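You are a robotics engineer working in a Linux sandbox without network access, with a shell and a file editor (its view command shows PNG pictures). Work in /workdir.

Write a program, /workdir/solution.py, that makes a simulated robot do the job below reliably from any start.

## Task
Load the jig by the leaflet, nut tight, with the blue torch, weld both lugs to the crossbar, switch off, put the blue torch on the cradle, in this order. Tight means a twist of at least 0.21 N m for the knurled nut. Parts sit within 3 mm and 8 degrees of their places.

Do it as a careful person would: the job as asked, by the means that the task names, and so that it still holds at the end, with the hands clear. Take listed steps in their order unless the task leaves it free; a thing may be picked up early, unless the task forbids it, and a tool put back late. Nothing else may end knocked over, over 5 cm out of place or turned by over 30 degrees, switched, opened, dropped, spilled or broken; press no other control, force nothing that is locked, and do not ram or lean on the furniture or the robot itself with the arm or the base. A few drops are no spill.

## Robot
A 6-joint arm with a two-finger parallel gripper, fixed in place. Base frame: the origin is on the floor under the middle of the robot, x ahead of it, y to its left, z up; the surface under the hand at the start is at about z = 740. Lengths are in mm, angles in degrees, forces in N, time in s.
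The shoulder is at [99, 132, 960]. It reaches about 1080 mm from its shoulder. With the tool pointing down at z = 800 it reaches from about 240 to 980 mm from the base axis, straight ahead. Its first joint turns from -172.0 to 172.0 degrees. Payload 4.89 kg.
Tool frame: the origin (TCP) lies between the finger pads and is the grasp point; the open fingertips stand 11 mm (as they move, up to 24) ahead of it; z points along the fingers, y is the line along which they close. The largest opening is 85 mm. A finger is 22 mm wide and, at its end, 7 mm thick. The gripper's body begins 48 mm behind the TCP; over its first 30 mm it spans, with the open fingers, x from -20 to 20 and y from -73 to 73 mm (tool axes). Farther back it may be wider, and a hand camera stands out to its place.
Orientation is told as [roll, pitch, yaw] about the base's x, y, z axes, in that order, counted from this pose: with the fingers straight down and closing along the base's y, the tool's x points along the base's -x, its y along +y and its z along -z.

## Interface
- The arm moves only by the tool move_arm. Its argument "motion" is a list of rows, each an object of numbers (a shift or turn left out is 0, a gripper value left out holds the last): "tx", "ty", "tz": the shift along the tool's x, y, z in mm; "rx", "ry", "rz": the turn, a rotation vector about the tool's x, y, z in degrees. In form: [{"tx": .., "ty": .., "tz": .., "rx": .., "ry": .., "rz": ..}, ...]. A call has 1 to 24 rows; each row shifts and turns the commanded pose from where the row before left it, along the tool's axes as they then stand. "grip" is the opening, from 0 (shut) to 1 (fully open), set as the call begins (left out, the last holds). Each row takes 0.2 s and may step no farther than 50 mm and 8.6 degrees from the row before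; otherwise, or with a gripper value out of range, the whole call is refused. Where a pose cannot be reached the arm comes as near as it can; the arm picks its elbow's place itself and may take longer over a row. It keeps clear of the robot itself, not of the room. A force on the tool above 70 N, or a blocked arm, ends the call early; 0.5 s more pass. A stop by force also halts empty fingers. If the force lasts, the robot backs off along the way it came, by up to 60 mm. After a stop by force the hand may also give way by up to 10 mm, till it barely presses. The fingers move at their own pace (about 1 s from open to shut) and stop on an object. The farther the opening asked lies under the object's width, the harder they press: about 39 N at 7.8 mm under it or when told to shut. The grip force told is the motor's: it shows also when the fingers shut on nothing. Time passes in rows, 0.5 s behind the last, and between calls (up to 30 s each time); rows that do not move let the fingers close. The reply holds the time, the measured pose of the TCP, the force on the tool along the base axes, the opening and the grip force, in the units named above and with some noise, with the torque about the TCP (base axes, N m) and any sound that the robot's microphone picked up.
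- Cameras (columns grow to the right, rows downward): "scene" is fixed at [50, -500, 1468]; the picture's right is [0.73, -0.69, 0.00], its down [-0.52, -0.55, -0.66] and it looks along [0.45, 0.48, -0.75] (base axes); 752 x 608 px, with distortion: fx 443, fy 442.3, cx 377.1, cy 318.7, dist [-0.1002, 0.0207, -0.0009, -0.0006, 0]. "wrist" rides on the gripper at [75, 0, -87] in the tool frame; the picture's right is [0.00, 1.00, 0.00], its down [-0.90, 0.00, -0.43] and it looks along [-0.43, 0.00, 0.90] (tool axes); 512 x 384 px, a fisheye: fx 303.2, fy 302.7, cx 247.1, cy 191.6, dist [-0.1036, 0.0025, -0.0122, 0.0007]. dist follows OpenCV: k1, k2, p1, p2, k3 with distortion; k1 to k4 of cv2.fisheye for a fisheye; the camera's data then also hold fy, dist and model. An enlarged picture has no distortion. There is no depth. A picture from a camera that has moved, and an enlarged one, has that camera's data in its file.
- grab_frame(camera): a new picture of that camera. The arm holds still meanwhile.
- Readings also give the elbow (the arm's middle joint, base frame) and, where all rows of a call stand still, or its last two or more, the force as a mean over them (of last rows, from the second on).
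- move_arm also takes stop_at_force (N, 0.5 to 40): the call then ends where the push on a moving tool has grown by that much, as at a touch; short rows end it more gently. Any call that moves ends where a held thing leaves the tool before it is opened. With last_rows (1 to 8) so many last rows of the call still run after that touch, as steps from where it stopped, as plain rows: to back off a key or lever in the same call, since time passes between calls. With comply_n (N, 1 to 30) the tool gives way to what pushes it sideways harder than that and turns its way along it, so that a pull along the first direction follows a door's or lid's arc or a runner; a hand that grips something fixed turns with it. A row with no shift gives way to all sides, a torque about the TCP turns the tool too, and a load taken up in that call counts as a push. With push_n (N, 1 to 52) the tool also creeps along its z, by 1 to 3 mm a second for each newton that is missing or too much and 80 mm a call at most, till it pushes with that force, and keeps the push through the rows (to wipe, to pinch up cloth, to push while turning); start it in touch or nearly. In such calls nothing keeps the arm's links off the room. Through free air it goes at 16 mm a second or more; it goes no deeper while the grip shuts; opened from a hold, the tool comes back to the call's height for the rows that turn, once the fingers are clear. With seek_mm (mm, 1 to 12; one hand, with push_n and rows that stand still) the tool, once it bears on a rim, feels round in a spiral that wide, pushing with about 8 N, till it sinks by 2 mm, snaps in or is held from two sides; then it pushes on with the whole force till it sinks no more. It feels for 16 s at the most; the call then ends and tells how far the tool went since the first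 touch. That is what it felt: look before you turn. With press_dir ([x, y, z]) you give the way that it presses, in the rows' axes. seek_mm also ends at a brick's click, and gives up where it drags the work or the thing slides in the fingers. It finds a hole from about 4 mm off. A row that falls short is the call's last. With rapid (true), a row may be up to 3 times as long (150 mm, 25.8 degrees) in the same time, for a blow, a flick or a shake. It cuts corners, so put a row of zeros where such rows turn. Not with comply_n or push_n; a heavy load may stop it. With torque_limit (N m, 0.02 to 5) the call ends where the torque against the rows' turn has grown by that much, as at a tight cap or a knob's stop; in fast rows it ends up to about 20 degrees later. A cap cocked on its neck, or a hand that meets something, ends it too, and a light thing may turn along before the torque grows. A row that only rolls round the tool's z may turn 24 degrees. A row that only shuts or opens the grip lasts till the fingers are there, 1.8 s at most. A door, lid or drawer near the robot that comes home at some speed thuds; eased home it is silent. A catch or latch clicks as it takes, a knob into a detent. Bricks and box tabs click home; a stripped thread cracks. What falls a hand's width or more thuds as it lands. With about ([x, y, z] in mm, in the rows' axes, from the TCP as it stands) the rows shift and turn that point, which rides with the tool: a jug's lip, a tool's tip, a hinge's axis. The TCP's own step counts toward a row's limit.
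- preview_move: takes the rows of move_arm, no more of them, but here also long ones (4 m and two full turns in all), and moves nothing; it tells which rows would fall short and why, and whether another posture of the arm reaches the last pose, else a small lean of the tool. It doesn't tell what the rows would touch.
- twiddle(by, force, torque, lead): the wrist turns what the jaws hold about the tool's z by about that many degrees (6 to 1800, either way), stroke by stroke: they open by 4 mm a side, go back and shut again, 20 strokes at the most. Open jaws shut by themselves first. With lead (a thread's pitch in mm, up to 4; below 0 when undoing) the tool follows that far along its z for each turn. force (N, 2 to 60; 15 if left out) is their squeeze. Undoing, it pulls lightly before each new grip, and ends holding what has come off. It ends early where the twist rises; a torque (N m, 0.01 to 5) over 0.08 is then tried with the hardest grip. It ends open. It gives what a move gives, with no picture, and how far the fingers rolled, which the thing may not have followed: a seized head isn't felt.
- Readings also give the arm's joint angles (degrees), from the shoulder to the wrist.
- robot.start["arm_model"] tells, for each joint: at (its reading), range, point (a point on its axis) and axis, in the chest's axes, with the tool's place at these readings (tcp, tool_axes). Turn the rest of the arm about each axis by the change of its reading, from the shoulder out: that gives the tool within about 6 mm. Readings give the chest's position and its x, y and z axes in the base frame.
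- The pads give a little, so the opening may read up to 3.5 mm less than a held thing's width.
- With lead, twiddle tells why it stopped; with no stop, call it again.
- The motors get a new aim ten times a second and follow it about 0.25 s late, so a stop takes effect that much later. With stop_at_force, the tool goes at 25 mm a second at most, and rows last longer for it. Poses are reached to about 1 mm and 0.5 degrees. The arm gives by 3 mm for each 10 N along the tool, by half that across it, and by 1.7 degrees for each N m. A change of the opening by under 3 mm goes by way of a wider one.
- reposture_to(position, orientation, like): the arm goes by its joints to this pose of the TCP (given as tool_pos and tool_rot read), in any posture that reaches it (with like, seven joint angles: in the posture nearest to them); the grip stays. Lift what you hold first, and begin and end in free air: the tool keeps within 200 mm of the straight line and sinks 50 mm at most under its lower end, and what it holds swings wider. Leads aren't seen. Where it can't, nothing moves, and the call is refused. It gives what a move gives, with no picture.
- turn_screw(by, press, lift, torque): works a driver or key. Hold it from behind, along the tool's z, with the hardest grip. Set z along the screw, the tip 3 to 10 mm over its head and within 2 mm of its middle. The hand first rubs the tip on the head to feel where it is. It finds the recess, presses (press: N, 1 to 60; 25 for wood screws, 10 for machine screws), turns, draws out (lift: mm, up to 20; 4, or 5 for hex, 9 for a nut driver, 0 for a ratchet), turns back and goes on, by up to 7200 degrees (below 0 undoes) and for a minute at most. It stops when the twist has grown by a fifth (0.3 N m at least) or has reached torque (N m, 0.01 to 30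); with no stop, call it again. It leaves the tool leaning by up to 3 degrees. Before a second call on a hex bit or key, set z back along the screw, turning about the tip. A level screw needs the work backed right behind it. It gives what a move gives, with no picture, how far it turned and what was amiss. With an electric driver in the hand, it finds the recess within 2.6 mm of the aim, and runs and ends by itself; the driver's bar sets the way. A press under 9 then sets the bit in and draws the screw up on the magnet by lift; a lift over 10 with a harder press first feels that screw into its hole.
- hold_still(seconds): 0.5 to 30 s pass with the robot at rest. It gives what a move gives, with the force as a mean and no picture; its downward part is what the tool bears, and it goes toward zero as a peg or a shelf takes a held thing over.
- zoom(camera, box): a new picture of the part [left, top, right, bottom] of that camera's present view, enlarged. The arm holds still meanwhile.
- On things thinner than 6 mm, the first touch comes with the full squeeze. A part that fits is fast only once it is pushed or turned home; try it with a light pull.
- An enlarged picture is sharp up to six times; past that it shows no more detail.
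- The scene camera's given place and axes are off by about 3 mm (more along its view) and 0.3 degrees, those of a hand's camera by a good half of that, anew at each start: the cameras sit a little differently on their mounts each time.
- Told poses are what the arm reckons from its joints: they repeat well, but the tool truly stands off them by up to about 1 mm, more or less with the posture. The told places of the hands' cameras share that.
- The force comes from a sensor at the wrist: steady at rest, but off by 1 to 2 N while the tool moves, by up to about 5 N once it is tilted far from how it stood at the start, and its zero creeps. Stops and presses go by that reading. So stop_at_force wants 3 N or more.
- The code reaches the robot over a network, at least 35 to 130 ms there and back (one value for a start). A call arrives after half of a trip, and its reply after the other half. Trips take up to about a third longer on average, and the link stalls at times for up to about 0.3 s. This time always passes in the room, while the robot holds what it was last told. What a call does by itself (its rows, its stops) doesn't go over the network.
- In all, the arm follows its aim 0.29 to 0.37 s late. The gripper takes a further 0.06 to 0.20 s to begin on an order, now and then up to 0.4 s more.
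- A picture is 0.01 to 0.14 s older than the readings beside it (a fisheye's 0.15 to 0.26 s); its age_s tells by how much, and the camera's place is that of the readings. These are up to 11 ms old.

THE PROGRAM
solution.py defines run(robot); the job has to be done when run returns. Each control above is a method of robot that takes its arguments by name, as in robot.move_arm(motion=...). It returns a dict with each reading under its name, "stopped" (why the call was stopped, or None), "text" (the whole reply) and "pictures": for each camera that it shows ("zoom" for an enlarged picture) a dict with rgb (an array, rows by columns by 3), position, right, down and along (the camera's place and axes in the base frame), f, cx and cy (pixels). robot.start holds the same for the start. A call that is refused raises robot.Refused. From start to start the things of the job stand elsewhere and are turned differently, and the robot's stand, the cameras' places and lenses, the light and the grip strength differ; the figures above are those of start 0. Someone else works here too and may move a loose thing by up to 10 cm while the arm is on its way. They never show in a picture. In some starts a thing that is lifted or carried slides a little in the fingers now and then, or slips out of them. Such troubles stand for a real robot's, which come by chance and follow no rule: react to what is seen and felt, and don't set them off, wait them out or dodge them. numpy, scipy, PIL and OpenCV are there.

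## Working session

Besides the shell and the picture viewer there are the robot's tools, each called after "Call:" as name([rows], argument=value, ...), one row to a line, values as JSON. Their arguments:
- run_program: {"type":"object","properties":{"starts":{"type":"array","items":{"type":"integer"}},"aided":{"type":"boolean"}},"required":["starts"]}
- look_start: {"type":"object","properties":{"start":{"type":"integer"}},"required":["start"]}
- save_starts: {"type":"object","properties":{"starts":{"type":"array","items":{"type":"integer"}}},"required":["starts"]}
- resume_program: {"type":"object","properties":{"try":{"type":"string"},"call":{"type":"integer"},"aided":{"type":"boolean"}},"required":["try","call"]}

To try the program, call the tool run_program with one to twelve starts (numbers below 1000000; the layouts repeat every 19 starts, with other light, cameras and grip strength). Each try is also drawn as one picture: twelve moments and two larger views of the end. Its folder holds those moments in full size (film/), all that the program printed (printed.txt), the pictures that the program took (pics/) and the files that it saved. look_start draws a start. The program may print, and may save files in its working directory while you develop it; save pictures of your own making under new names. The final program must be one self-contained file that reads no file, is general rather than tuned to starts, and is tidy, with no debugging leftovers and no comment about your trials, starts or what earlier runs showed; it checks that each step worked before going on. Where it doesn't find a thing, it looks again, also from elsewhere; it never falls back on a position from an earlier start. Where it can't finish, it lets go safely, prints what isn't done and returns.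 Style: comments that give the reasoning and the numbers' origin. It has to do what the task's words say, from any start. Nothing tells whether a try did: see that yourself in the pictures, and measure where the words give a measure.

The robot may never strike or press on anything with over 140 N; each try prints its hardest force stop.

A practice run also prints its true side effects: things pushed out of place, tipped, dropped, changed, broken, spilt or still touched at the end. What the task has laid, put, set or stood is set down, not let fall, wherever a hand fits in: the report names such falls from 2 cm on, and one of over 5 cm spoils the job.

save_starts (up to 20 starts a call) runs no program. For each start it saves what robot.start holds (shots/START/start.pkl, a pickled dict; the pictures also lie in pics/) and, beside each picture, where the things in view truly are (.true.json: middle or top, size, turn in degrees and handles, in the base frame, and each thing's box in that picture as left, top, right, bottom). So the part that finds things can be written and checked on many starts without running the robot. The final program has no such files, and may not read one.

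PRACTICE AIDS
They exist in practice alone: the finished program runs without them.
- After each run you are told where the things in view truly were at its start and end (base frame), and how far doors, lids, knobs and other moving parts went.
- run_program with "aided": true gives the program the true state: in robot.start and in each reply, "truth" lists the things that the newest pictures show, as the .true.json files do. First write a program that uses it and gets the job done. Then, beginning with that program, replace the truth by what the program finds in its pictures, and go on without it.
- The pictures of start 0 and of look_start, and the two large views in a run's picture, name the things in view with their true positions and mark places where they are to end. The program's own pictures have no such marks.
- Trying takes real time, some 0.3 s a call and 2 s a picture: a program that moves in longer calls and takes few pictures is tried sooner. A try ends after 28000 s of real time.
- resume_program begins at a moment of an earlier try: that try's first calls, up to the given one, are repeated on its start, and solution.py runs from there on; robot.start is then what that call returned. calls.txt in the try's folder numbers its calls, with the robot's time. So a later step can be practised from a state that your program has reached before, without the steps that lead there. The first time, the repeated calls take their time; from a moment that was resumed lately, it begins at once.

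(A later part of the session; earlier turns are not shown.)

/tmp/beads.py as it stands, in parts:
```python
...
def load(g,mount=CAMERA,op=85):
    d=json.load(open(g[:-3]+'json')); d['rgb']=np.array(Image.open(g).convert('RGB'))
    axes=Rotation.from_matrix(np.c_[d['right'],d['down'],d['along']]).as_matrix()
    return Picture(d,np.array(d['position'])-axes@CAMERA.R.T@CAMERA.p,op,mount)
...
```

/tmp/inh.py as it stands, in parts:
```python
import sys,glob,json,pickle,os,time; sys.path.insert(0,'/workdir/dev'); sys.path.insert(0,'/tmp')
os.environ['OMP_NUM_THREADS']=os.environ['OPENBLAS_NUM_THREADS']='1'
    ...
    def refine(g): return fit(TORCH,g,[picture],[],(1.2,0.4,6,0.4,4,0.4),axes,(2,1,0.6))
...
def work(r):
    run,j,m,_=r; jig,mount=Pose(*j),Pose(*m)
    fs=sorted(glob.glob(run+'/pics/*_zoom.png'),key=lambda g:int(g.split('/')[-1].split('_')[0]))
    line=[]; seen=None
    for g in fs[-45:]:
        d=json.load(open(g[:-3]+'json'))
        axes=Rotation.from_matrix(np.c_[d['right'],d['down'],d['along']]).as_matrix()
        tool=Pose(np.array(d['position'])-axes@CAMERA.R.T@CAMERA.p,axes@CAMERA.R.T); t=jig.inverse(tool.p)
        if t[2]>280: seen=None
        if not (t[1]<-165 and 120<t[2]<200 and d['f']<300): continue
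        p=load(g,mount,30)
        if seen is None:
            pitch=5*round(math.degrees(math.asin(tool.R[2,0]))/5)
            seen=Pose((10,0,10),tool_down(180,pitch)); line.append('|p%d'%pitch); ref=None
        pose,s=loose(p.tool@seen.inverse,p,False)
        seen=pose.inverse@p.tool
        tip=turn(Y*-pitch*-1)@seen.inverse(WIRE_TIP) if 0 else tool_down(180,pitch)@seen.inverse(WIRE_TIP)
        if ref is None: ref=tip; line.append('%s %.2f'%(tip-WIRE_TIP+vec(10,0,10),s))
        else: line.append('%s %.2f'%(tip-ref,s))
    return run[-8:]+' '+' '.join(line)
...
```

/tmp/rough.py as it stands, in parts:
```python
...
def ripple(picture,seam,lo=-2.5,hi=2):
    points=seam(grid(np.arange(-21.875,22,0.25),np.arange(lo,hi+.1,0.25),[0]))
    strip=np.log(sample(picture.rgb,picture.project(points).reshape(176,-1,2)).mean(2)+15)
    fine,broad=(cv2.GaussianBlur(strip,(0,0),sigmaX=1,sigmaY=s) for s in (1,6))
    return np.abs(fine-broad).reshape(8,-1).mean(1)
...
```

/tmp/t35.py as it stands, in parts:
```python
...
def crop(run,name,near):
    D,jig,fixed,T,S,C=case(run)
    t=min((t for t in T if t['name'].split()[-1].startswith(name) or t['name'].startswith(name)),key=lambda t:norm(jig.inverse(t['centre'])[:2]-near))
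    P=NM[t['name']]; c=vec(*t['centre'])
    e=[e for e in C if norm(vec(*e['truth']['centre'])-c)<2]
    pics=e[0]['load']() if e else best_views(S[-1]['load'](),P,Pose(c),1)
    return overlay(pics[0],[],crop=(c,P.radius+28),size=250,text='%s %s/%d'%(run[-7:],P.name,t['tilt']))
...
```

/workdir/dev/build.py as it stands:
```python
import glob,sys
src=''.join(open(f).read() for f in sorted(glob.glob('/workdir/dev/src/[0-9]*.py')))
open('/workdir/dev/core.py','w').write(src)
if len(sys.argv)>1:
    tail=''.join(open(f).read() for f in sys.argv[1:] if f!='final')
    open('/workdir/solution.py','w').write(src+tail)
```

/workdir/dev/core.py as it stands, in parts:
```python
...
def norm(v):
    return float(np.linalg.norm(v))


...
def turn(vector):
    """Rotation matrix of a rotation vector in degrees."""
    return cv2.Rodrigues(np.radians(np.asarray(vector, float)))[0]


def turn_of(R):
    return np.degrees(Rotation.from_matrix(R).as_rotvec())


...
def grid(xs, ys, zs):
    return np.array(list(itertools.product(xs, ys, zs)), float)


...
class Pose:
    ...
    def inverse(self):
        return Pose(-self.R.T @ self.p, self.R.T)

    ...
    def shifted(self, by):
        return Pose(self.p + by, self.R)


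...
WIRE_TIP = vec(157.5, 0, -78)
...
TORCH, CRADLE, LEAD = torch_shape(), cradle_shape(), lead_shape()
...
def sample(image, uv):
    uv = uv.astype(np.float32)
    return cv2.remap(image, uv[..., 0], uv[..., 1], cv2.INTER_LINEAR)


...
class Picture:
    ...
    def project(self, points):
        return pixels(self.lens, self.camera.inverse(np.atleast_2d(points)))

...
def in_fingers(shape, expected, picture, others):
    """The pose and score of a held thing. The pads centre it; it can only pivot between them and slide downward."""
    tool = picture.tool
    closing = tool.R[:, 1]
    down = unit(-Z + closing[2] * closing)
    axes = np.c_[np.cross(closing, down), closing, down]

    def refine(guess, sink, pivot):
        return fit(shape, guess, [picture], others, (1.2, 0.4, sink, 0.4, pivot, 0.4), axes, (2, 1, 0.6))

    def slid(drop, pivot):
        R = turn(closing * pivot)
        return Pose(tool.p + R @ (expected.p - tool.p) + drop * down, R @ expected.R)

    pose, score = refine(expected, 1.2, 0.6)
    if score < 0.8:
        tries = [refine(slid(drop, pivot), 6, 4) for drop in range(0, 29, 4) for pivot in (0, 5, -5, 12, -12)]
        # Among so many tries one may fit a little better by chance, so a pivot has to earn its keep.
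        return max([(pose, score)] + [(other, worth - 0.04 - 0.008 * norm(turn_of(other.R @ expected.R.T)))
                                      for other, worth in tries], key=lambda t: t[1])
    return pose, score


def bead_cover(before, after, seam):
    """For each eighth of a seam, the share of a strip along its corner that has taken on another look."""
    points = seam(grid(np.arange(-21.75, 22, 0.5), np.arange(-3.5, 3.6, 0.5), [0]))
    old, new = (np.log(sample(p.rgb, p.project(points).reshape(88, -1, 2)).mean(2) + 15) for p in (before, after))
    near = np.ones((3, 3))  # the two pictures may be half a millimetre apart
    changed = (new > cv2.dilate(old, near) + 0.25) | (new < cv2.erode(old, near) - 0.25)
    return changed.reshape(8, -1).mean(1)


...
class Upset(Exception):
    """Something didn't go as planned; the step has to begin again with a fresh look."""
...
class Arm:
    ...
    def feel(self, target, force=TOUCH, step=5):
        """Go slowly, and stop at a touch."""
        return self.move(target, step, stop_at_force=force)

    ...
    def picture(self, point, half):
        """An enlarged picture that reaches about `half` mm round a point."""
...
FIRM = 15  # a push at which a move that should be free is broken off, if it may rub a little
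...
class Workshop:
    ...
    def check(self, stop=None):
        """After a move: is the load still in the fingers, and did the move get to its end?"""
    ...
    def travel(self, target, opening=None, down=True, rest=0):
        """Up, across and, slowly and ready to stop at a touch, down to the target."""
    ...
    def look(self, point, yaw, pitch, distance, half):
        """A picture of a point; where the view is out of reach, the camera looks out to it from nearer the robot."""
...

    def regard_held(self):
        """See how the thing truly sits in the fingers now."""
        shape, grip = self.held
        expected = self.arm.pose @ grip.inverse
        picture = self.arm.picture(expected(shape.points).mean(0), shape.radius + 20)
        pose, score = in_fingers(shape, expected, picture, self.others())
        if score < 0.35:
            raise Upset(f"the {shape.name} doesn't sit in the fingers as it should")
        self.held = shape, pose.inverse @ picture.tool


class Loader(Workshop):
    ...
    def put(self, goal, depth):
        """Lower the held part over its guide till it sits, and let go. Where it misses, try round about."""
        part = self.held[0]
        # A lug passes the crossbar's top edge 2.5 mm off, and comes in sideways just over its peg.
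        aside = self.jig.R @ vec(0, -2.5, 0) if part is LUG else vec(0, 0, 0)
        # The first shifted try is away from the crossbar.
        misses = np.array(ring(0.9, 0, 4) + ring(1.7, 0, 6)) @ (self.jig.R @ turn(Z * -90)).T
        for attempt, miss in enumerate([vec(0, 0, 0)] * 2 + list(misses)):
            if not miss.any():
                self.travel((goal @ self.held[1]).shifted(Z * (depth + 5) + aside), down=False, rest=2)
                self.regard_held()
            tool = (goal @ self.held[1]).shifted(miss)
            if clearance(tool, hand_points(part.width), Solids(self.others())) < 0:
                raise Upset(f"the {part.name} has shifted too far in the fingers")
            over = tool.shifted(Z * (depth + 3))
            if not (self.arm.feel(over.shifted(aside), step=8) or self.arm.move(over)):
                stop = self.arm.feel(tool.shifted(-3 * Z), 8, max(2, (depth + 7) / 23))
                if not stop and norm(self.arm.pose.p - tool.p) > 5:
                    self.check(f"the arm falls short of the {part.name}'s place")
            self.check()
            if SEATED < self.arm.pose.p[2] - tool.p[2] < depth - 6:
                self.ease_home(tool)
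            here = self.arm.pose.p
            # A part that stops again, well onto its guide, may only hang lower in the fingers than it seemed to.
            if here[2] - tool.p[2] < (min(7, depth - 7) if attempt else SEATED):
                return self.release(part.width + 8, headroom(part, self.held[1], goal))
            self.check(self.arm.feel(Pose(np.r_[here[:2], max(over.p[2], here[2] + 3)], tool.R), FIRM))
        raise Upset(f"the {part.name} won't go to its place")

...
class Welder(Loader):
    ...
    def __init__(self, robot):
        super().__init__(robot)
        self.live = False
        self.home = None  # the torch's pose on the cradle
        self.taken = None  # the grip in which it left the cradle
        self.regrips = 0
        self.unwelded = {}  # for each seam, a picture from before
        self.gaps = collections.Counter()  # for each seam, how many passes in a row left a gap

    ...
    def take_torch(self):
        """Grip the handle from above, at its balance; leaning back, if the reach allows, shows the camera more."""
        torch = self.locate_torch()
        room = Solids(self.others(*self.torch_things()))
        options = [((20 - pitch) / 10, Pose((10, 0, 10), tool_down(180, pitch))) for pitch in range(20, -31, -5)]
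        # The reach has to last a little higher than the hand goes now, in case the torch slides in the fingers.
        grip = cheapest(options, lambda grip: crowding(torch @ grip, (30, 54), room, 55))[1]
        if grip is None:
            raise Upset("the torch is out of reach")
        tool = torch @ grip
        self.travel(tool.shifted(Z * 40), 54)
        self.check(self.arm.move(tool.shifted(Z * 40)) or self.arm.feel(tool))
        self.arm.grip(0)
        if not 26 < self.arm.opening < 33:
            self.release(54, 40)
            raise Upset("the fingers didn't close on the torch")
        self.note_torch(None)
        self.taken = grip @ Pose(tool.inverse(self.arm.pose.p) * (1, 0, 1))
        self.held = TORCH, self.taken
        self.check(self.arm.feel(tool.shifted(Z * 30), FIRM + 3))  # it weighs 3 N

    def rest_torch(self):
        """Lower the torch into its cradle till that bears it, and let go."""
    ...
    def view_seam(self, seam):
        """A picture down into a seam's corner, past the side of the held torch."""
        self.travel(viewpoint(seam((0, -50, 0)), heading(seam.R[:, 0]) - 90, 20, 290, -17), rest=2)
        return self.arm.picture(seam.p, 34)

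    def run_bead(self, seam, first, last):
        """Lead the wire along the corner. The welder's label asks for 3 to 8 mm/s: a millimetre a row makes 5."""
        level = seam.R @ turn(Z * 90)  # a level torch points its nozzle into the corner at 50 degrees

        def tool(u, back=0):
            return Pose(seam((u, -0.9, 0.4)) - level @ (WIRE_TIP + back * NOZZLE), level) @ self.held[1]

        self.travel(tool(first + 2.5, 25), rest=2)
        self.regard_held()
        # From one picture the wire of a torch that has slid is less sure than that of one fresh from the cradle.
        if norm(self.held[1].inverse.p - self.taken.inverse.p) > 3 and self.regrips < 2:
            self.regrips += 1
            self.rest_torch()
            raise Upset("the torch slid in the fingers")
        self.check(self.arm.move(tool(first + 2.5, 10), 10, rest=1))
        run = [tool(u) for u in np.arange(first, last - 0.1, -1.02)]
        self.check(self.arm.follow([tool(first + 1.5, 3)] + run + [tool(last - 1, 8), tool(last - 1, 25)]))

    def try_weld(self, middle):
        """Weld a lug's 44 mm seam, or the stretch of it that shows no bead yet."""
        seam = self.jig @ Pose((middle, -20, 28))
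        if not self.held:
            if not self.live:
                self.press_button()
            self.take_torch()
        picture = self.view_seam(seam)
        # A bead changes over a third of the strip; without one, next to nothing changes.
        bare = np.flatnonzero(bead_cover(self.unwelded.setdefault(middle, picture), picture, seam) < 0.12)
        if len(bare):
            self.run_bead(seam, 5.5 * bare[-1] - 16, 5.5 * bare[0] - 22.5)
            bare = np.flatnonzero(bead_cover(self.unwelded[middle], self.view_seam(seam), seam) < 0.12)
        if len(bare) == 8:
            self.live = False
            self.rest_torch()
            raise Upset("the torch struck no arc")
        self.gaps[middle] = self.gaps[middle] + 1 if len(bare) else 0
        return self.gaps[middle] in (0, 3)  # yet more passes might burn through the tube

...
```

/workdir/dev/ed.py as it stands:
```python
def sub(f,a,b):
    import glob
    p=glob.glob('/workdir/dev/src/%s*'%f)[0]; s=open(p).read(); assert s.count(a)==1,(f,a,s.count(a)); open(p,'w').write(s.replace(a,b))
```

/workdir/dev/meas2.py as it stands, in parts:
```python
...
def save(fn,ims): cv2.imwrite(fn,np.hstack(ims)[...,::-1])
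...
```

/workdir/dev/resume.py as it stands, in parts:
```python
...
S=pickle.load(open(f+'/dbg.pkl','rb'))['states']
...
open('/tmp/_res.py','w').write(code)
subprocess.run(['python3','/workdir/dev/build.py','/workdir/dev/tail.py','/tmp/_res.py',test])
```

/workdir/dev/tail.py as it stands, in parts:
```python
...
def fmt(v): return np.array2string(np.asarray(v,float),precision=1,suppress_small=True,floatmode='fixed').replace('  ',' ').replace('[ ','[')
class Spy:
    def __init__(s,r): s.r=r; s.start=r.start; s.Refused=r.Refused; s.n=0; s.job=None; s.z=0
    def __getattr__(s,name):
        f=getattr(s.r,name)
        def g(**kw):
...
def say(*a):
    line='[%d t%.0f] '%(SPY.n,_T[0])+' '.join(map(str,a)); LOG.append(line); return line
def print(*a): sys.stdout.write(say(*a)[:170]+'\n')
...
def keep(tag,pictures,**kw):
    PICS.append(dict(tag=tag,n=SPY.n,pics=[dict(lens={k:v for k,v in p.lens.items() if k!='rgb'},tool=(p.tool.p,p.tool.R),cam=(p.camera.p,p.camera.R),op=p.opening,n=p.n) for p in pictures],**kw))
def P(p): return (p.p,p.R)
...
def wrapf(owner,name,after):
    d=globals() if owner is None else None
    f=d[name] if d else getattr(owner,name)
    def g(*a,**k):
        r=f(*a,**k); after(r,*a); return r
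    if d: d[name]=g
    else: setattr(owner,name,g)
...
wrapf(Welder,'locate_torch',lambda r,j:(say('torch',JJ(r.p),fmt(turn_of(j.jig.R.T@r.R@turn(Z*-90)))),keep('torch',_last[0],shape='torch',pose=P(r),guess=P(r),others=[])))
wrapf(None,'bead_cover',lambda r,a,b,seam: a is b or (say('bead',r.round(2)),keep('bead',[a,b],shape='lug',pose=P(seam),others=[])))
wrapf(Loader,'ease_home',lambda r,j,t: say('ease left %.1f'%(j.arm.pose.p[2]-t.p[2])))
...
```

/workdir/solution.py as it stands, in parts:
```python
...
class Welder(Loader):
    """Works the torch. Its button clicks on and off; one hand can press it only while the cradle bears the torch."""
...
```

```bash
cd /workdir && cat > /tmp/e1.py <<'E'
import sys; sys.path.insert(0,'/workdir/dev')
from ed import sub
sub('4','''        return max([(pose, score)] + [(other, worth - 0.04 - 0.008 * norm(turn_of(other.R @ expected.R.T)))
                                      for other, worth in tries], key=lambda t: t[1])
    return pose, score
''','''        pose, score = max([(pose, score)] + [(other, worth - 0.04 - 0.008 * norm(turn_of(other.R @ expected.R.T)))
                                             for other, worth in tries], key=lambda t: t[1])
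    for _ in range(2 if shape is TORCH else 0):  # its fits are compared with each other, and mustn't cling to the guess
        pose, score = refine(pose, 6, 4)
    return pose, score
''')
src=open('/workdir/dev/src/4_search.py').read()
src=src[:src.index('def bead_cover')]+'''def ripple(picture, seam):
    """For each 5 mm of a seam, how much the brightness goes up and down along its corner."""
    points = seam(grid(np.arange(-19.875, 20, 0.25), np.arange(-2.5, 2.1, 0.25), [0]))
    strip = np.log(sample(picture.rgb, picture.project(points).reshape(160, -1, 2)).mean(2) + 15)
    fine, broad = (cv2.GaussianBlur(strip, (0, 0), sigmaX=1, sigmaY=blur) for blur in (1, 6))
    return np.abs(fine - broad).reshape(8, -1).mean(1)


def bare_eighths(before, after, seam):
    """The stretches of a seam that show no bead. A bead's glints add about 0.08; a shadow or a gap adds none."""
    return np.flatnonzero(ripple(after, seam) - ripple(before, seam) < 0.025).tolist()
'''
open('/workdir/dev/src/4_search.py','w').write(src)
sub('7','''    def regard_held(self):
        """See how the thing truly sits in the fingers now."""
        shape, grip = self.held
        expected''','''    def seen_grip(self, shape, grip):
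        """How a picture shows a thing to sit in the fingers, where it is expected in this grip."""
        expected''')
sub('7','''        self.held = shape, pose.inverse @ picture.tool
''','''        return pose.inverse @ picture.tool
''')
sub('7','''down=False, rest=2)
                self.regard_held()
''','''down=False, rest=2)
                self.held = part, self.seen_grip(*self.held)
''')
sub('7','''        self.regrips = 0
        self.unwelded = {}  # for each seam, a picture from before
''','''        self.misfit = Pose()  # from the grip that a picture shows to the true one
        self.regrips = 0
        self.unwelded = {}  # for each seam, a picture from before
        self.astray = {}  # for each seam, the stretches of a pass in which the torch slid
''')
sub('7','''        self.taken = grip @ Pose(tool.inverse(self.arm.pose.p) * (1, 0, 1))
        self.held = TORCH, self.taken
        self.check(self.arm.feel(tool.shifted(Z * 30), FIRM + 3))  # it weighs 3 N
''','''        off = tool.inverse @ self.arm.pose  # the pads take out what of this is not in their plane
        self.taken = grip @ Pose(off.p * (1, 0, 1), turn(turn_of(off.R) * Y))
        self.held = TORCH, self.taken
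        # One picture misjudges the torch's distance by a millimetre or two, but always by the same.
        self.misfit = self.taken @ self.seen_grip(*self.held).inverse
        self.check(self.arm.feel(tool.shifted(Z * 30), FIRM + 3))  # it weighs 3 N

    def regard_torch(self):
        """See how the torch sits in the fingers now. Tells how far its wire has moved since the last look."""
        before = self.held[1]
        self.held = TORCH, self.misfit @ self.seen_grip(TORCH, self.misfit.inverse @ before)
        return norm(self.held[1].inverse(WIRE_TIP) - before.inverse(WIRE_TIP))
''')
sub('7','''down=False, rest=2)
        self.regard_held()
''','''down=False, rest=2)
        self.regard_torch()
''')
sub('7','''        self.travel(tool(first + 2.5, 25), rest=2)
        self.regard_held()
        # From one picture the wire of a torch that has slid is less sure than that of one fresh from the cradle.
''','''        self.travel(tool(first + 2.5, 40), rest=2)  # twice as far off as the arc can strike
        self.regard_torch()
        # A torch that has slid far is less safely held, and its wire less surely known, than one fresh from the cradle.
''')
sub('7','''tool(last - 1, 25)]))''','''tool(last - 1, 40)]))''')
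sub('7','''        # A bead changes over a third of the strip; without one, next to nothing changes.
        bare = np.flatnonzero(bead_cover(self.unwelded.setdefault(middle, picture), picture, seam) < 0.12)
        if len(bare):
            self.run_bead(seam, 5.5 * bare[-1] - 16, 5.5 * bare[0] - 22.5)
            bare = np.flatnonzero(bead_cover(self.unwelded[middle], self.view_seam(seam), seam) < 0.12)
        if len(bare) == 8:
            self.live = False
            self.rest_torch()
            raise Upset("the torch struck no arc")
        self.gaps[middle] = self.gaps[middle] + 1 if len(bare) else 0
''','''        before = self.unwelded.setdefault(middle, picture)
        bare = self.astray.get(middle) or bare_eighths(before, picture, seam)
        if bare:
            self.run_bead(seam, 5 * bare[-1] - 12.5, 5 * bare[0] - 22.5)
            # A bead some way up the crossbar looks sound from above, so the wire has to have kept within half a bead.
            self.astray[middle] = bare if self.regard_torch() > 2.5 else []
            bare = self.astray[middle] or bare_eighths(before, self.view_seam(seam), seam)
        if len(bare) == 8 and not self.astray[middle]:
            self.live = False
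            self.rest_torch()
            raise Upset("the torch struck no arc")
        self.gaps[middle] = self.gaps[middle] + 1 if bare else 0
''')
t=open('/workdir/dev/tail.py').read()
i=t.index("wrapf(None,'bead_cover'"); j=t.index('\n',i)
t=t[:i]+"""wrapf(None,'bare_eighths',lambda r,a,b,seam: a is b or (say('bead',(1000*(ripple(b,seam)-ripple(a,seam))).astype(int)),keep('bead',[a,b],shape='lug',pose=P(seam),others=[])))
def _tip(j,g): return fmt(j.taken.R@(g.inverse(WIRE_TIP)-j.taken.inverse(WIRE_TIP)))+fmt(j.taken.R@(g.inverse.p-j.taken.inverse.p))
wrapf(Welder,'regard_torch',lambda r,j: say('wire moved %.1f'%r,_tip(j,j.held[1])))
wrapf(Welder,'take_torch',lambda r,j: say('misfit',_tip(j,j.misfit.inverse@j.taken)))"""+t[j:]
open('/workdir/dev/tail.py','w').write(t)
E
python3 /tmp/e1.py && python3 dev/build.py && grep -n "regard_held\|bead_cover" dev/src/*.py dev/drop*.py dev/resume.py; awk 'length>120' dev/core.py; python3 -m pyflakes dev/core.py 2>&1 | head; cat > /tmp/rough2.py <<'E'
import sys,pickle; sys.path.insert(0,'/workdir/dev'); sys.path.insert(0,'/tmp')
from core import *
from beads import load
R=pickle.load(open('/tmp/beads.pkl','rb')); S=[]
for run,j,m,out in R:
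    jig,mount=Pose(*j),Pose(*m); first={}
    for mid,g in out:
        p=load(g,mount,30); seam=jig@Pose((mid,-20,28))
        if mid in first: S.append((run.split('start')[1]+'/%d'%mid,first[mid],p,seam))
        first.setdefault(mid,p)
D=np.array([ripple(b,s)-ripple(a,s) for n,a,b,s in S])
for i in np.argsort(D.min(1))[:10]: print(S[i][0],(1000*D[i]).astype(int),bare_eighths(*S[i][1:]))
print(np.median(D))
E
python3 /tmp/rough2.py
sed -i 's/pose,s=loose(p.tool@seen.inverse,p,False)/pose,s=in_fingers(TORCH,p.tool@seen.inverse,p,[])/' /tmp/inh.py; python3 /tmp/inh.py | grep -E "124|159|160|1034|152|153|139|127|1002"; cat dev/resume.py
```

```text
python3.13: No module named pyflakes
159/-45 [ 7 16  2 11 -3  9 -7  8] [0, 1, 2, 3, 4, 5, 6, 7]
159/-45 [ 7 13  1  9  2  8 -6  8] [0, 1, 2, 3, 4, 5, 6, 7]
124/45 [2 0 0 0 0 4 0 4] [0, 1, 2, 3, 4, 5, 6, 7]
159/-45 [17 87 90 66 68 54 49 84] [0]
1002/-45 [34 62 63 78 87 61 56 46] []
1024/45 [ 41  69  63 105 126  82  99 101] []
126/45 [ 42  73  84  80 125  90  89 102] []
1024/-45 [ 68  43  78  63 105  64 104 133] []
1029/-45 [ 89  97  96 114 127  84  72  44] []
161/-45 [ 45  69  67  87 115  97  91  79] []
0.08733548489627359
start124 |p20 [5.0 0.2 11.0] 0.88 [-0.6 -0.0 0.3] 0.87 |p20 [0.5 -0.0 1.9] 0.84 [3.9 0.6 6.5] 0.88 [8.0 -0.3 15.0] 0.85 |p20 [-0.4 0.4 2.0] 0.88
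start127 |p20 [0.6 0.4 1.9] 0.79 [0.0 0.1 0.4] 0.81 [-0.3 0.2 0.0] 0.86 |p20 [-0.0 0.8 1.2] 0.87
tart1002 |p20 [0.5 0.1 1.6] 0.80 [0.0 -0.0 0.2] 0.80 [-0.3 -0.1 0.5] 0.84 |p20 [0.5 -0.6 0.9] 0.85
tart1034 |p20 [1.5 0.3 4.6] 0.86 [-0.0 -0.1 0.2] 0.86 [1.7 0.4 -3.3] 0.88 |p20 [-0.1 -0.1 1.1] 0.89
start139 |p20 [1.1 -0.5 -1.5] 0.78 [0.3 0.3 -0.5] 0.78 [-0.6 0.2 -0.3] 0.84 |p20 [0.2 -0.2 1.8] 0.85
start152 |p20 [0.5 1.3 0.7] 0.81 [0.1 0.0 0.1] 0.80 [2.2 -1.4 2.2] 0.86 |p20 [-0.2 0.6 0.6] 0.87
start153 |p20 [1.2 1.5 3.1] 0.84 [0.0 -0.1 -0.0] 0.83 [2.0 -1.0 3.9] 0.87 |p20 [-0.2 0.4 2.1] 0.89
start159 |p20 [1.2 0.6 0.3] 0.85 [0.1 0.0 -0.1] 0.84 [-1.5 -0.1 -5.1] 0.86 [-1.8 -0.1 -5.3] 0.91 |p20 [-0.6 -0.6 2.7] 0.89
start160 |p20 [0.4 -0.4 3.0] 0.87 [2.7 0.8 0.2] 0.86 [2.5 0.8 0.5] 0.87 [2.4 0.7 0.3] 0.88 [2.2 0.6 -0.1] 0.88 |p20 [-0.7 -0.7 1.6] 0.89
"""python3 dev/resume.py RUN CALL test.py : builds solution.py that resumes with the state saved at that call; test.py defines test(job)"""
import sys,pickle,glob,base64,subprocess,zlib
run,call,test=sys.argv[1],int(sys.argv[2]),sys.argv[3]
f=sorted(glob.glob('/workdir/runs/*'+run))[-1]
S=pickle.load(open(f+'/dbg.pkl','rb'))['states']
print('states at',sorted(S))
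st=S[call]
code='''
import base64,zlib
ST=pickle.loads(zlib.decompress(base64.b64decode(%r)))
SH={s.name:s for s in list(globals().values()) if isinstance(s,Shape)}
def things(L): return [(SH[n],Pose(p,R)) for n,p,R in L]
def main(robot):
    robot.start=dict(robot.start,pictures={'wrist':dict(ST['lens'],rgb=np.full((384,512,3),100,np.uint8))})
    j=Welder(robot)
    j.jig,j.arm.mount,j.fixed,j.loose,j.vacated,j.live=Pose(*ST['jig']),Pose(*ST['mount']),things(ST['fixed']),things(ST['loose']),things(ST.get('vacated',[])),ST['live']
    j.home=ST['home'] and Pose(*ST['home']); j.held=ST['held'] and (SH[ST['held'][0]],Pose(*ST['held'][1:]))
    test(j)
'''%base64.b64encode(zlib.compress(pickle.dumps(st))).decode()
open('/tmp/_res.py','w').write(code)
subprocess.run(['python3','/workdir/dev/build.py','/workdir/dev/tail.py','/tmp/_res.py',test])
```

```bash
cd /workdir && cat > dev/weldtest.py <<'E'

_rb=Welder.run_bead; _rt=Welder.regard_torch; _n=[0,0]
def run_bead(j,seam,first,last):
    u=j.jig.inverse(seam.p)[0]
    short=u<0 and not _n[1]
    say('run',round(u),first,last,'cut short' if short else '')
    _rb(j,seam,first,-3 if short else last)
    if short: _n[1]=1
    if u>0 and not _n[0]: _n[0]=1
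def regard_torch(j):
    r=_rt(j)
    if _n[0]==1: _n[0]=2; say('faked slide'); return r+3
    return r
Welder.run_bead=run_bead; Welder.regard_torch=regard_torch
E
python3 dev/build.py dev/tail.py dev/weldtest.py && python3 -c "import ast;ast.parse(open('solution.py').read())" && python3 -c "import solution"
```

```text
(no output)
```

Call:
run_program(starts=[159,160,124,154])

```text
start 159: the program ran to its end; ended at 988 s after 447 calls; force stops 0; side effects: none; picture: runs/039_start159/film.png
truly, at the start (base frame, mm): crossbar middle [130.0, 589.0, 760.0], turned 135.0 degrees; locating pin middle [127.0, 905.0, 777.0], turned -124.0 degrees; pivot bush middle [122.0, 460.0, 765.0], turned -92.0 degrees; copper spacer middle [543.0, 383.0, 750.0], turned -136.0 degrees; lug plate middle [507.0, 319.0, 763.0], turned -71.0 degrees; locating pin middle [86.0, 694.0, 789.0], turned -109.0 degrees; pivot bush middle [19.0, 552.0, 765.0], turned -175.0 degrees; copper spacer middle [412.0, 612.0, 750.0], turned 102.0 degrees; lug plate middle [533.0, 243.0, 763.0], turned -71.0 degrees; clamp strap middle [153.0, 773.0, 764.0], turned -58.0 degrees; knurled nut middle [141.0, 850.0, 760.0], turned 23.0 degrees; blue torch middle [632.0, 443.0, 807.0], turned -45.0 degrees; cradle top [651.0, 424.0, 819.0], turned -45.0 degrees; blue lug board middle [500.0, 341.0, 752.0], turned -71.0 degrees; red torch button middle [618.0, 457.0, 856.0], slid to -0.0 (shut 0.0, open 4.0)
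truly, at the end (base frame, mm): crossbar middle [267.0, 509.0, 782.0], turned 136.0 degrees; locating pin middle [329.0, 569.0, 779.0], turned -140.0 degrees; pivot bush middle [208.0, 448.0, 787.0], turned -77.0 degrees; copper spacer middle [332.0, 510.0, 766.0], turned -16.0 degrees; lug plate middle [268.0, 447.0, 780.0], turned -45.0 degrees; locating pin middle [209.0, 449.0, 779.0], turned -139.0 degrees; pivot bush middle [328.0, 569.0, 787.0], turned 121.0 degrees; copper spacer middle [268.0, 446.0, 766.0], turned 132.0 degrees; lug plate middle [332.0, 510.0, 780.0], turned -44.0 degrees; clamp strap middle [242.0, 537.0, 807.0], turned -45.0 degrees; knurled nut middle [242.0, 536.0, 820.0], turned -76.0 degrees; blue torch middle [633.0, 442.0, 807.0], turned -45.0 degrees; cradle top [651.0, 424.0, 819.0], turned -45.0 degrees; red torch button middle [619.0, 456.0, 856.0], slid to -0.0 (shut 0.0, open 4.0); blue lug board middle [500.0, 341.0, 752.0], turned -71.0 degrees
truly, parts that move: red torch button slides from 0 (shut) to 4 (open) mm: -0 at the start, -0 to 4 on the way, -0 at the end
[66 t135] Once more: the pin slipped out of the fingers
[447 t988] The job is done.

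start 160: the program ran to its end; ended at 1043 s after 483 calls; force stops 0; side effects: none; picture: runs/039_start160/film.png
truly, at the start (base frame, mm): crossbar middle [693.0, 289.0, 760.0], turned -95.0 degrees; locating pin middle [659.0, 149.0, 793.0], turned -14.0 degrees; pivot bush middle [503.0, 444.0, 777.0], turned -177.0 degrees; copper spacer middle [602.0, -56.0, 750.0], turned 36.0 degrees; lug plate middle [541.0, -149.0, 763.0], turned -91.0 degrees; locating pin middle [451.0, 356.0, 777.0], turned -78.0 degrees; pivot bush middle [551.0, 494.0, 777.0], turned -2.0 degrees; copper spacer middle [634.0, -213.0, 750.0], turned 35.0 degrees; lug plate middle [540.0, -229.0, 763.0], turned -91.0 degrees; clamp strap middle [696.0, 428.0, 764.0], turned -84.0 degrees; knurled nut middle [722.0, 554.0, 760.0], turned -67.0 degrees; blue torch middle [810.0, -184.0, 807.0], turned -90.0 degrees; cradle top [810.0, -210.0, 819.0], turned -90.0 degrees; blue lug board middle [541.0, -126.0, 752.0], turned -91.0 degrees; red torch button middle [810.0, -164.0, 856.0], slid to -0.0 (shut 0.0, open 4.0)
truly, at the end (base frame, mm): crossbar middle [599.0, 120.0, 782.0], turned -90.0 degrees; locating pin middle [515.0, 120.0, 779.0], turned -44.0 degrees; pivot bush middle [514.0, 120.0, 787.0], turned 153.0 degrees; lug plate middle [555.0, 76.0, 780.0], turned -90.0 degrees; locating pin middle [685.0, 120.0, 779.0], turned -108.0 degrees; pivot bush middle [685.0, 121.0, 787.0], turned -78.0 degrees; copper spacer middle [645.0, 77.0, 766.0], turned 65.0 degrees; lug plate middle [645.0, 76.0, 780.0], turned -90.0 degrees; clamp strap middle [599.0, 158.0, 807.0], turned 90.0 degrees; knurled nut middle [600.0, 158.0, 820.0], turned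 -165.0 degrees; blue torch middle [811.0, -184.0, 807.0], turned -90.0 degrees; cradle top [810.0, -210.0, 819.0], turned -90.0 degrees; blue lug board middle [541.0, -126.0, 752.0], turned -91.0 degrees; red torch button middle [811.0, -165.0, 856.0], slid to -0.0 (shut 0.0, open 4.0)
truly, parts that move: red torch button slides from 0 (shut) to 4 (open) mm: -0 at the start, -0 to 4 on the way, -0 at the end
[114 t218] Once more: the bush slipped out of the fingers
[173 t309] Once more: the crossbar has been moved
[483 t1043] The job is done.

start 124: the program ran to its end; ended at 975 s after 448 calls; force stops 0; side effects: none; picture: runs/039_start124/film.png
truly, at the start (base frame, mm): crossbar middle [587.0, -120.0, 760.0], turned -135.0 degrees; locating pin middle [808.0, -164.0, 777.0], turned -154.0 degrees; pivot bush middle [496.0, -106.0, 765.0], turned 88.0 degrees; copper spacer middle [506.0, -465.0, 750.0], turned 137.0 degrees; lug plate middle [271.0, -521.0, 763.0], turned -119.0 degrees; locating pin middle [700.0, 64.0, 789.0], turned -130.0 degrees; pivot bush middle [769.0, -209.0, 765.0], turned -74.0 degrees; copper spacer middle [583.0, -376.0, 750.0], turned -157.0 degrees; lug plate middle [232.0, -591.0, 763.0], turned -119.0 degrees; clamp strap middle [734.0, -103.0, 764.0], turned -131.0 degrees; knurled nut middle [889.0, -9.0, 748.0], turned 178.0 degrees; blue torch middle [408.0, -596.0, 807.0], turned -135.0 degrees; cradle top [389.0, -615.0, 819.0], turned -135.0 degrees; blue pin board middle [696.0, -24.0, 754.0], turned -131.0 degrees
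truly, at the end (base frame, mm): crossbar middle [474.0, -233.0, 782.0], turned -135.0 degrees; locating pin middle [414.0, -173.0, 779.0], turned 162.0 degrees; pivot bush middle [414.0, -173.0, 787.0], turned 76.0 degrees; copper spacer middle [475.0, -296.0, 766.0], turned 137.0 degrees; lug plate middle [411.0, -233.0, 780.0], turned -135.0 degrees; locating pin middle [533.0, -293.0, 779.0], turned -145.0 degrees; pivot bush middle [533.0, -293.0, 787.0], turned -90.0 degrees; copper spacer middle [411.0, -232.0, 766.0], turned 68.0 degrees; lug plate middle [474.0, -296.0, 780.0], turned -135.0 degrees; clamp strap middle [501.0, -206.0, 807.0], turned 45.0 degrees; knurled nut middle [501.0, -206.0, 820.0], turned 13.0 degrees; blue torch middle [406.0, -597.0, 807.0], turned -135.0 degrees; cradle top [389.0, -615.0, 819.0], turned -135.0 degrees; red torch button middle [420.0, -583.0, 856.0], slid to -0.0 (shut 0.0, open 4.0); blue lug board middle [282.0, -500.0, 752.0], turned -119.0 degrees
truly, parts that move: red torch button slides from 0 (shut) to 4 (open) mm: -0 at the start, -0 to 4 on the way, -0 at the end
[89 t174] Once more: the bush slipped out of the fingers
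[448 t975] The job is done.

start 154: the program ran to its end; ended at 1204 s after 422 calls; force stops 0; side effects: none; picture: runs/039_start154/film.png
truly, at the start (base frame, mm): crossbar middle [690.0, -401.0, 760.0], turned -126.0 degrees; locating pin middle [719.0, -100.0, 789.0], turned -58.0 degrees; pivot bush middle [910.0, -307.0, 765.0], turned -44.0 degrees; copper spacer middle [288.0, -673.0, 762.0], turned 164.0 degrees; lug plate middle [195.0, -700.0, 763.0], turned -155.0 degrees; locating pin middle [621.0, -201.0, 789.0], turned -8.0 degrees; pivot bush middle [685.0, -582.0, 765.0], turned -172.0 degrees; copper spacer middle [552.0, -710.0, 750.0], turned 153.0 degrees; lug plate middle [122.0, -733.0, 763.0], turned -155.0 degrees; clamp strap middle [778.0, -318.0, 764.0], turned -135.0 degrees; knurled nut middle [851.0, -190.0, 751.0], turned 76.0 degrees; blue torch middle [443.0, -844.0, 807.0], turned -135.0 degrees; cradle top [425.0, -863.0, 819.0], turned -135.0 degrees
truly, at the end (base frame, mm): crossbar middle [510.0, -480.0, 782.0], turned -135.0 degrees; locating pin middle [569.0, -540.0, 779.0], turned -88.0 degrees; pivot bush middle [570.0, -540.0, 787.0], turned -74.0 degrees; lug plate middle [446.0, -480.0, 780.0], turned -135.0 degrees; locating pin middle [449.0, -420.0, 779.0], turned -67.0 degrees; pivot bush middle [449.0, -420.0, 787.0], turned -171.0 degrees; lug plate middle [510.0, -543.0, 780.0], turned -135.0 degrees; clamp strap middle [536.0, -454.0, 807.0], turned -135.0 degrees; knurled nut middle [536.0, -454.0, 820.0], turned 104.0 degrees; blue torch middle [443.0, -845.0, 807.0], turned -135.0 degrees; cradle top [425.0, -863.0, 819.0], turned -135.0 degrees; red torch button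 middle [457.0, -831.0, 856.0], slid to -0.0 (shut 0.0, open 4.0); blue lug board middle [216.0, -690.0, 752.0], turned -155.0 degrees; leaflet middle [814.0, -723.0, 873.0], turned -122.0 degrees
truly, parts that move: red torch button slides from 0 (shut) to 4 (open) mm: -0 at the start, -0 to 4 on the way, -0 at the end
[422 t1204] The job is done.
```

```bash
cd /workdir && cp dev/solution_034.py solution.py && for r in runs/039_*; do echo $r $(stat -c %y $r/log.txt | cut -c12-19); grep -E "^\[" $r/log.txt | sed -n '/== try_weld/,$p' | grep -E "misfit|wire|run|bead|Once|cpu" | sed 's/^\[[0-9]* //' | cut -c1-90; grep -A4 -E "wire moved" $r/log.txt | grep "force': 8" | cut -c1-90; done; python3 - <<'E'
import glob,json
from PIL import Image,ImageDraw
W=Image.new('RGB',(1600,800))
for i,r in enumerate(sorted(glob.glob('/workdir/runs/039_*'))):
    import pickle
    D=pickle.load(open(r+'/dbg.pkl','rb'))['pics']
    fs=sorted(glob.glob(r+'/pics/*_zoom.png'),key=lambda g:int(g.split('/')[-1].split('_')[0]))
    k=0
    for d in D:
        if d['tag']=='bead':
            im=Image.open(fs[d['pics'][1]['n']-1]).convert('RGB').crop((0,170,512,426)).resize((400,200)); ImageDraw.Draw(im).text((2,2),r[-3:]+' #%d'%d['n'],fill='yellow')
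            if k<4: W.paste(im,(400*k,200*i))
            k+=1
W.save('/tmp/c.png')
E
```

```text
runs/039_start124 13:01:16
t827] misfit [0.4 0.6 1.6][-0.3 -0.2 0.2]
t832] run 45 22.5 -22.5 
t836] wire moved 0.2 [-0.0 0.1 0.2][-0.0 0.0 0.2]
t849] wire moved 0.2 [0.0 -0.0 0.0][-0.0 -0.0 -0.0]
t853] run 45 22.5 -22.5 
t856] wire moved 0.3 [0.0 0.0 0.3][-0.0 0.0 0.2]
t869] wire moved 0.3 [-0.1 -0.1 -0.0][-0.0 -0.0 0.1]
t873] bead [ 60 157 130  92  68  82  62  81]
t875] run -45 22.5 -22.5 cut short
t879] wire moved 0.4 [0.3 0.0 0.2][0.0 -0.0 -0.2]
t888] wire moved 0.2 [0.4 -0.1 0.3][0.1 -0.0 -0.2]
t891] bead [ -2  -1  40  93 129 143 171 107]
t893] bead [ -4  -3  32  93 123 138 160 106]
t893] run -45 -7.5 -22.5 
t896] wire moved 0.4 [0.1 -0.1 0.0][0.1 0.0 -0.1]
t903] wire moved 0.1 [0.2 -0.1 -0.0][0.1 0.0 -0.2]
t906] bead [ 82  85  68 138 127 141 162 113]
t909] wire moved 0.3 [0.1 -0.0 0.2][0.0 0.1 0.2]
t950] misfit [-0.9 -1.2 1.4][-1.5 0.0 0.3]
t954] wire moved 0.3 [-0.0 -0.1 0.3][-0.1 0.0 0.2]
t975] cpu 80
  #415 t918 move 18 {'stop_at_force': 8} J[210.0 -320.2  89.0] rot[ 0.7  19.5 -134.7] F[1.
  #441 t963 move 18 {'stop_at_force': 8} J[210.6 -321.2  88.8] rot[ 0.3  19.8 -135.0] F[1.
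runs/039_start154 13:09:50
t1051] misfit [0.8 0.5 1.1][-0.2 -0.4 -1.0]
t1057] run 45 22.5 -22.5 
t1061] wire moved 0.9 [-0.6 -0.1 -0.7][-0.2 0.0 0.1]
t1074] wire moved 0.1 [-0.6 -0.2 -0.7][-0.2 0.0 0.2]
t1078] run 45 22.5 -22.5 
t1082] wire moved 0.1 [-0.5 -0.1 -0.6][-0.2 0.0 -0.0]
t1095] wire moved 0.1 [-0.6 -0.1 -0.7][-0.2 0.0 0.1]
t1099] bead [59 61 54 47 83 38 72 40]
t1101] run -45 22.5 -22.5 cut short
t1105] wire moved 0.3 [-0.5 -0.1 -0.6][-0.2 0.0 -0.1]
t1114] wire moved 0.5 [-0.8 -0.1 -1.0][-0.3 0.0 0.1]
t1118] bead [ 0  0 48 52 56 66 35 37]
t1119] bead [ 0  2 35 35 49 43 30 31]
t1119] run -45 -7.5 -22.5 
t1124] wire moved 0.2 [-1.0 -0.1 -1.1][-0.3 0.0 0.1]
t1130] wire moved 0.1 [-1.0 -0.1 -1.2][-0.4 -0.0 0.0]
t1134] bead [47 74 56 63 52 60 37 29]
t1137] wire moved 0.4 [-0.7 -0.1 -0.9][-0.2 0.0 0.2]
t1178] misfit [-0.4 -0.3 1.3][-0.3 -0.1 1.6]
t1183] wire moved 0.1 [0.0 -0.0 -0.1][0.2 -0.0 0.4]
t1204] cpu 123
  #389 t1146 move 19 {'stop_at_force': 8} J[208.7 -320.8  89.0] rot[ 1.4 -15.3 -135.3] F[0
  #415 t1191 move 18 {'stop_at_force': 8} J[208.8 -322.3  86.9] rot[ 0.6 -20.0 -135.1] F[0
runs/039_start159 13:01:53
t836] misfit [0.6 -0.5 -0.1][0.0 -0.2 -1.2]
t841] run 45 22.5 -22.5 
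t845] wire moved 0.5 [0.4 0.3 0.0][0.2 0.1 -0.6]
t858] wire moved 0.2 [0.3 0.2 0.2][0.1 0.1 -0.2]
t862] run 45 22.5 -22.5 
t865] wire moved 0.3 [0.4 0.5 0.0][0.1 0.1 -0.4]
t878] wire moved 0.4 [0.0 0.5 -0.2][0.1 0.1 -0.1]
t882] bead [116 116 105 114  87  84 144  82]
t884] run -45 22.5 -22.5 cut short
t888] wire moved 0.5 [0.4 0.7 0.1][0.1 0.2 -0.5]
t897] wire moved 0.1 [0.4 0.7 0.0][0.1 -0.0 -0.5]
t901] bead [ -6  -1  39  75  92  67  76 123]
t902] bead [ -3   0  45  82  91  70  86 116]
t902] run -45 -7.5 -22.5 
t906] wire moved 0.1 [0.3 0.7 0.1][0.1 0.1 -0.3]
t912] wire moved 0.2 [0.5 0.6 0.1][0.1 0.0 -0.7]
t916] bead [ 70 112 115 108  99  68  75 113]
t919] wire moved 10.2 [5.6 0.5 8.9][0.0 0.1 -3.5]
t962] misfit [-0.6 -0.9 2.4][-1.4 -0.1 0.6]
t967] wire moved 0.1 [-0.0 0.1 0.1][0.0 0.1 0.2]
t988] cpu 103
  #414 t930 move 18 {'stop_at_force': 8} J[209.3 -320.5  93.3] rot[-0.1 15.8 -45.3] F[0.7 
  #440 t976 move 18 {'stop_at_force': 8} J[209.4 -322.2  88.2] rot[0.2 19.9 -44.6] F[-0.1 
runs/039_start160 13:02:57
t892] misfit [0.1 1.0 2.5][-0.4 0.0 1.5]
t898] run 45 22.5 -22.5 
t902] wire moved 0.5 [0.3 0.3 -0.2][0.1 0.0 -0.5]
t914] wire moved 0.2 [0.5 0.3 -0.3][0.2 -0.1 -0.8]
t918] run 45 22.5 -22.5 
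t922] wire moved 0.4 [0.2 0.5 -0.0][0.1 -0.0 -0.2]
t935] wire moved 0.4 [0.5 0.3 -0.1][0.2 -0.1 -0.8]
t938] bead [65 66 79 91 81 72 93 61]
t940] run -45 22.5 -22.5 cut short
t944] wire moved 0.3 [0.4 0.6 0.0][0.2 0.0 -0.4]
t953] wire moved 0.3 [0.4 0.4 0.3][0.1 0.1 -0.2]
t957] bead [ -1   1  46  84  91 124  83  70]
t958] bead [ -1   0  48  85  85 116  81  62]
t958] run -45 -7.5 -22.5 
t962] wire moved 0.2 [0.3 0.4 0.2][0.2 0.1 -0.1]
t969] wire moved 0.4 [0.6 0.4 -0.0][0.3 -0.0 -0.8]
t972] bead [ 61  83  87 132  89 105  72  62]
t976] wire moved 0.4 [0.3 0.3 0.2][0.1 0.0 -0.1]
t1018] misfit [0.2 -0.6 3.1][-0.4 0.3 1.8]
t1022] wire moved 0.1 [-0.0 -0.0 0.1][-0.0 0.0 0.0]
t1043] cpu 124
  #450 t984 move 18 {'stop_at_force': 8} J[209.2 -322.2  88.2] rot[0.6 19.6 -89.6] F[-0.3 
  #476 t1031 move 19 {'stop_at_force': 8} J[209.8 -322.2  87.1] rot[0.4 19.8 -90.0] F[0.3 
```

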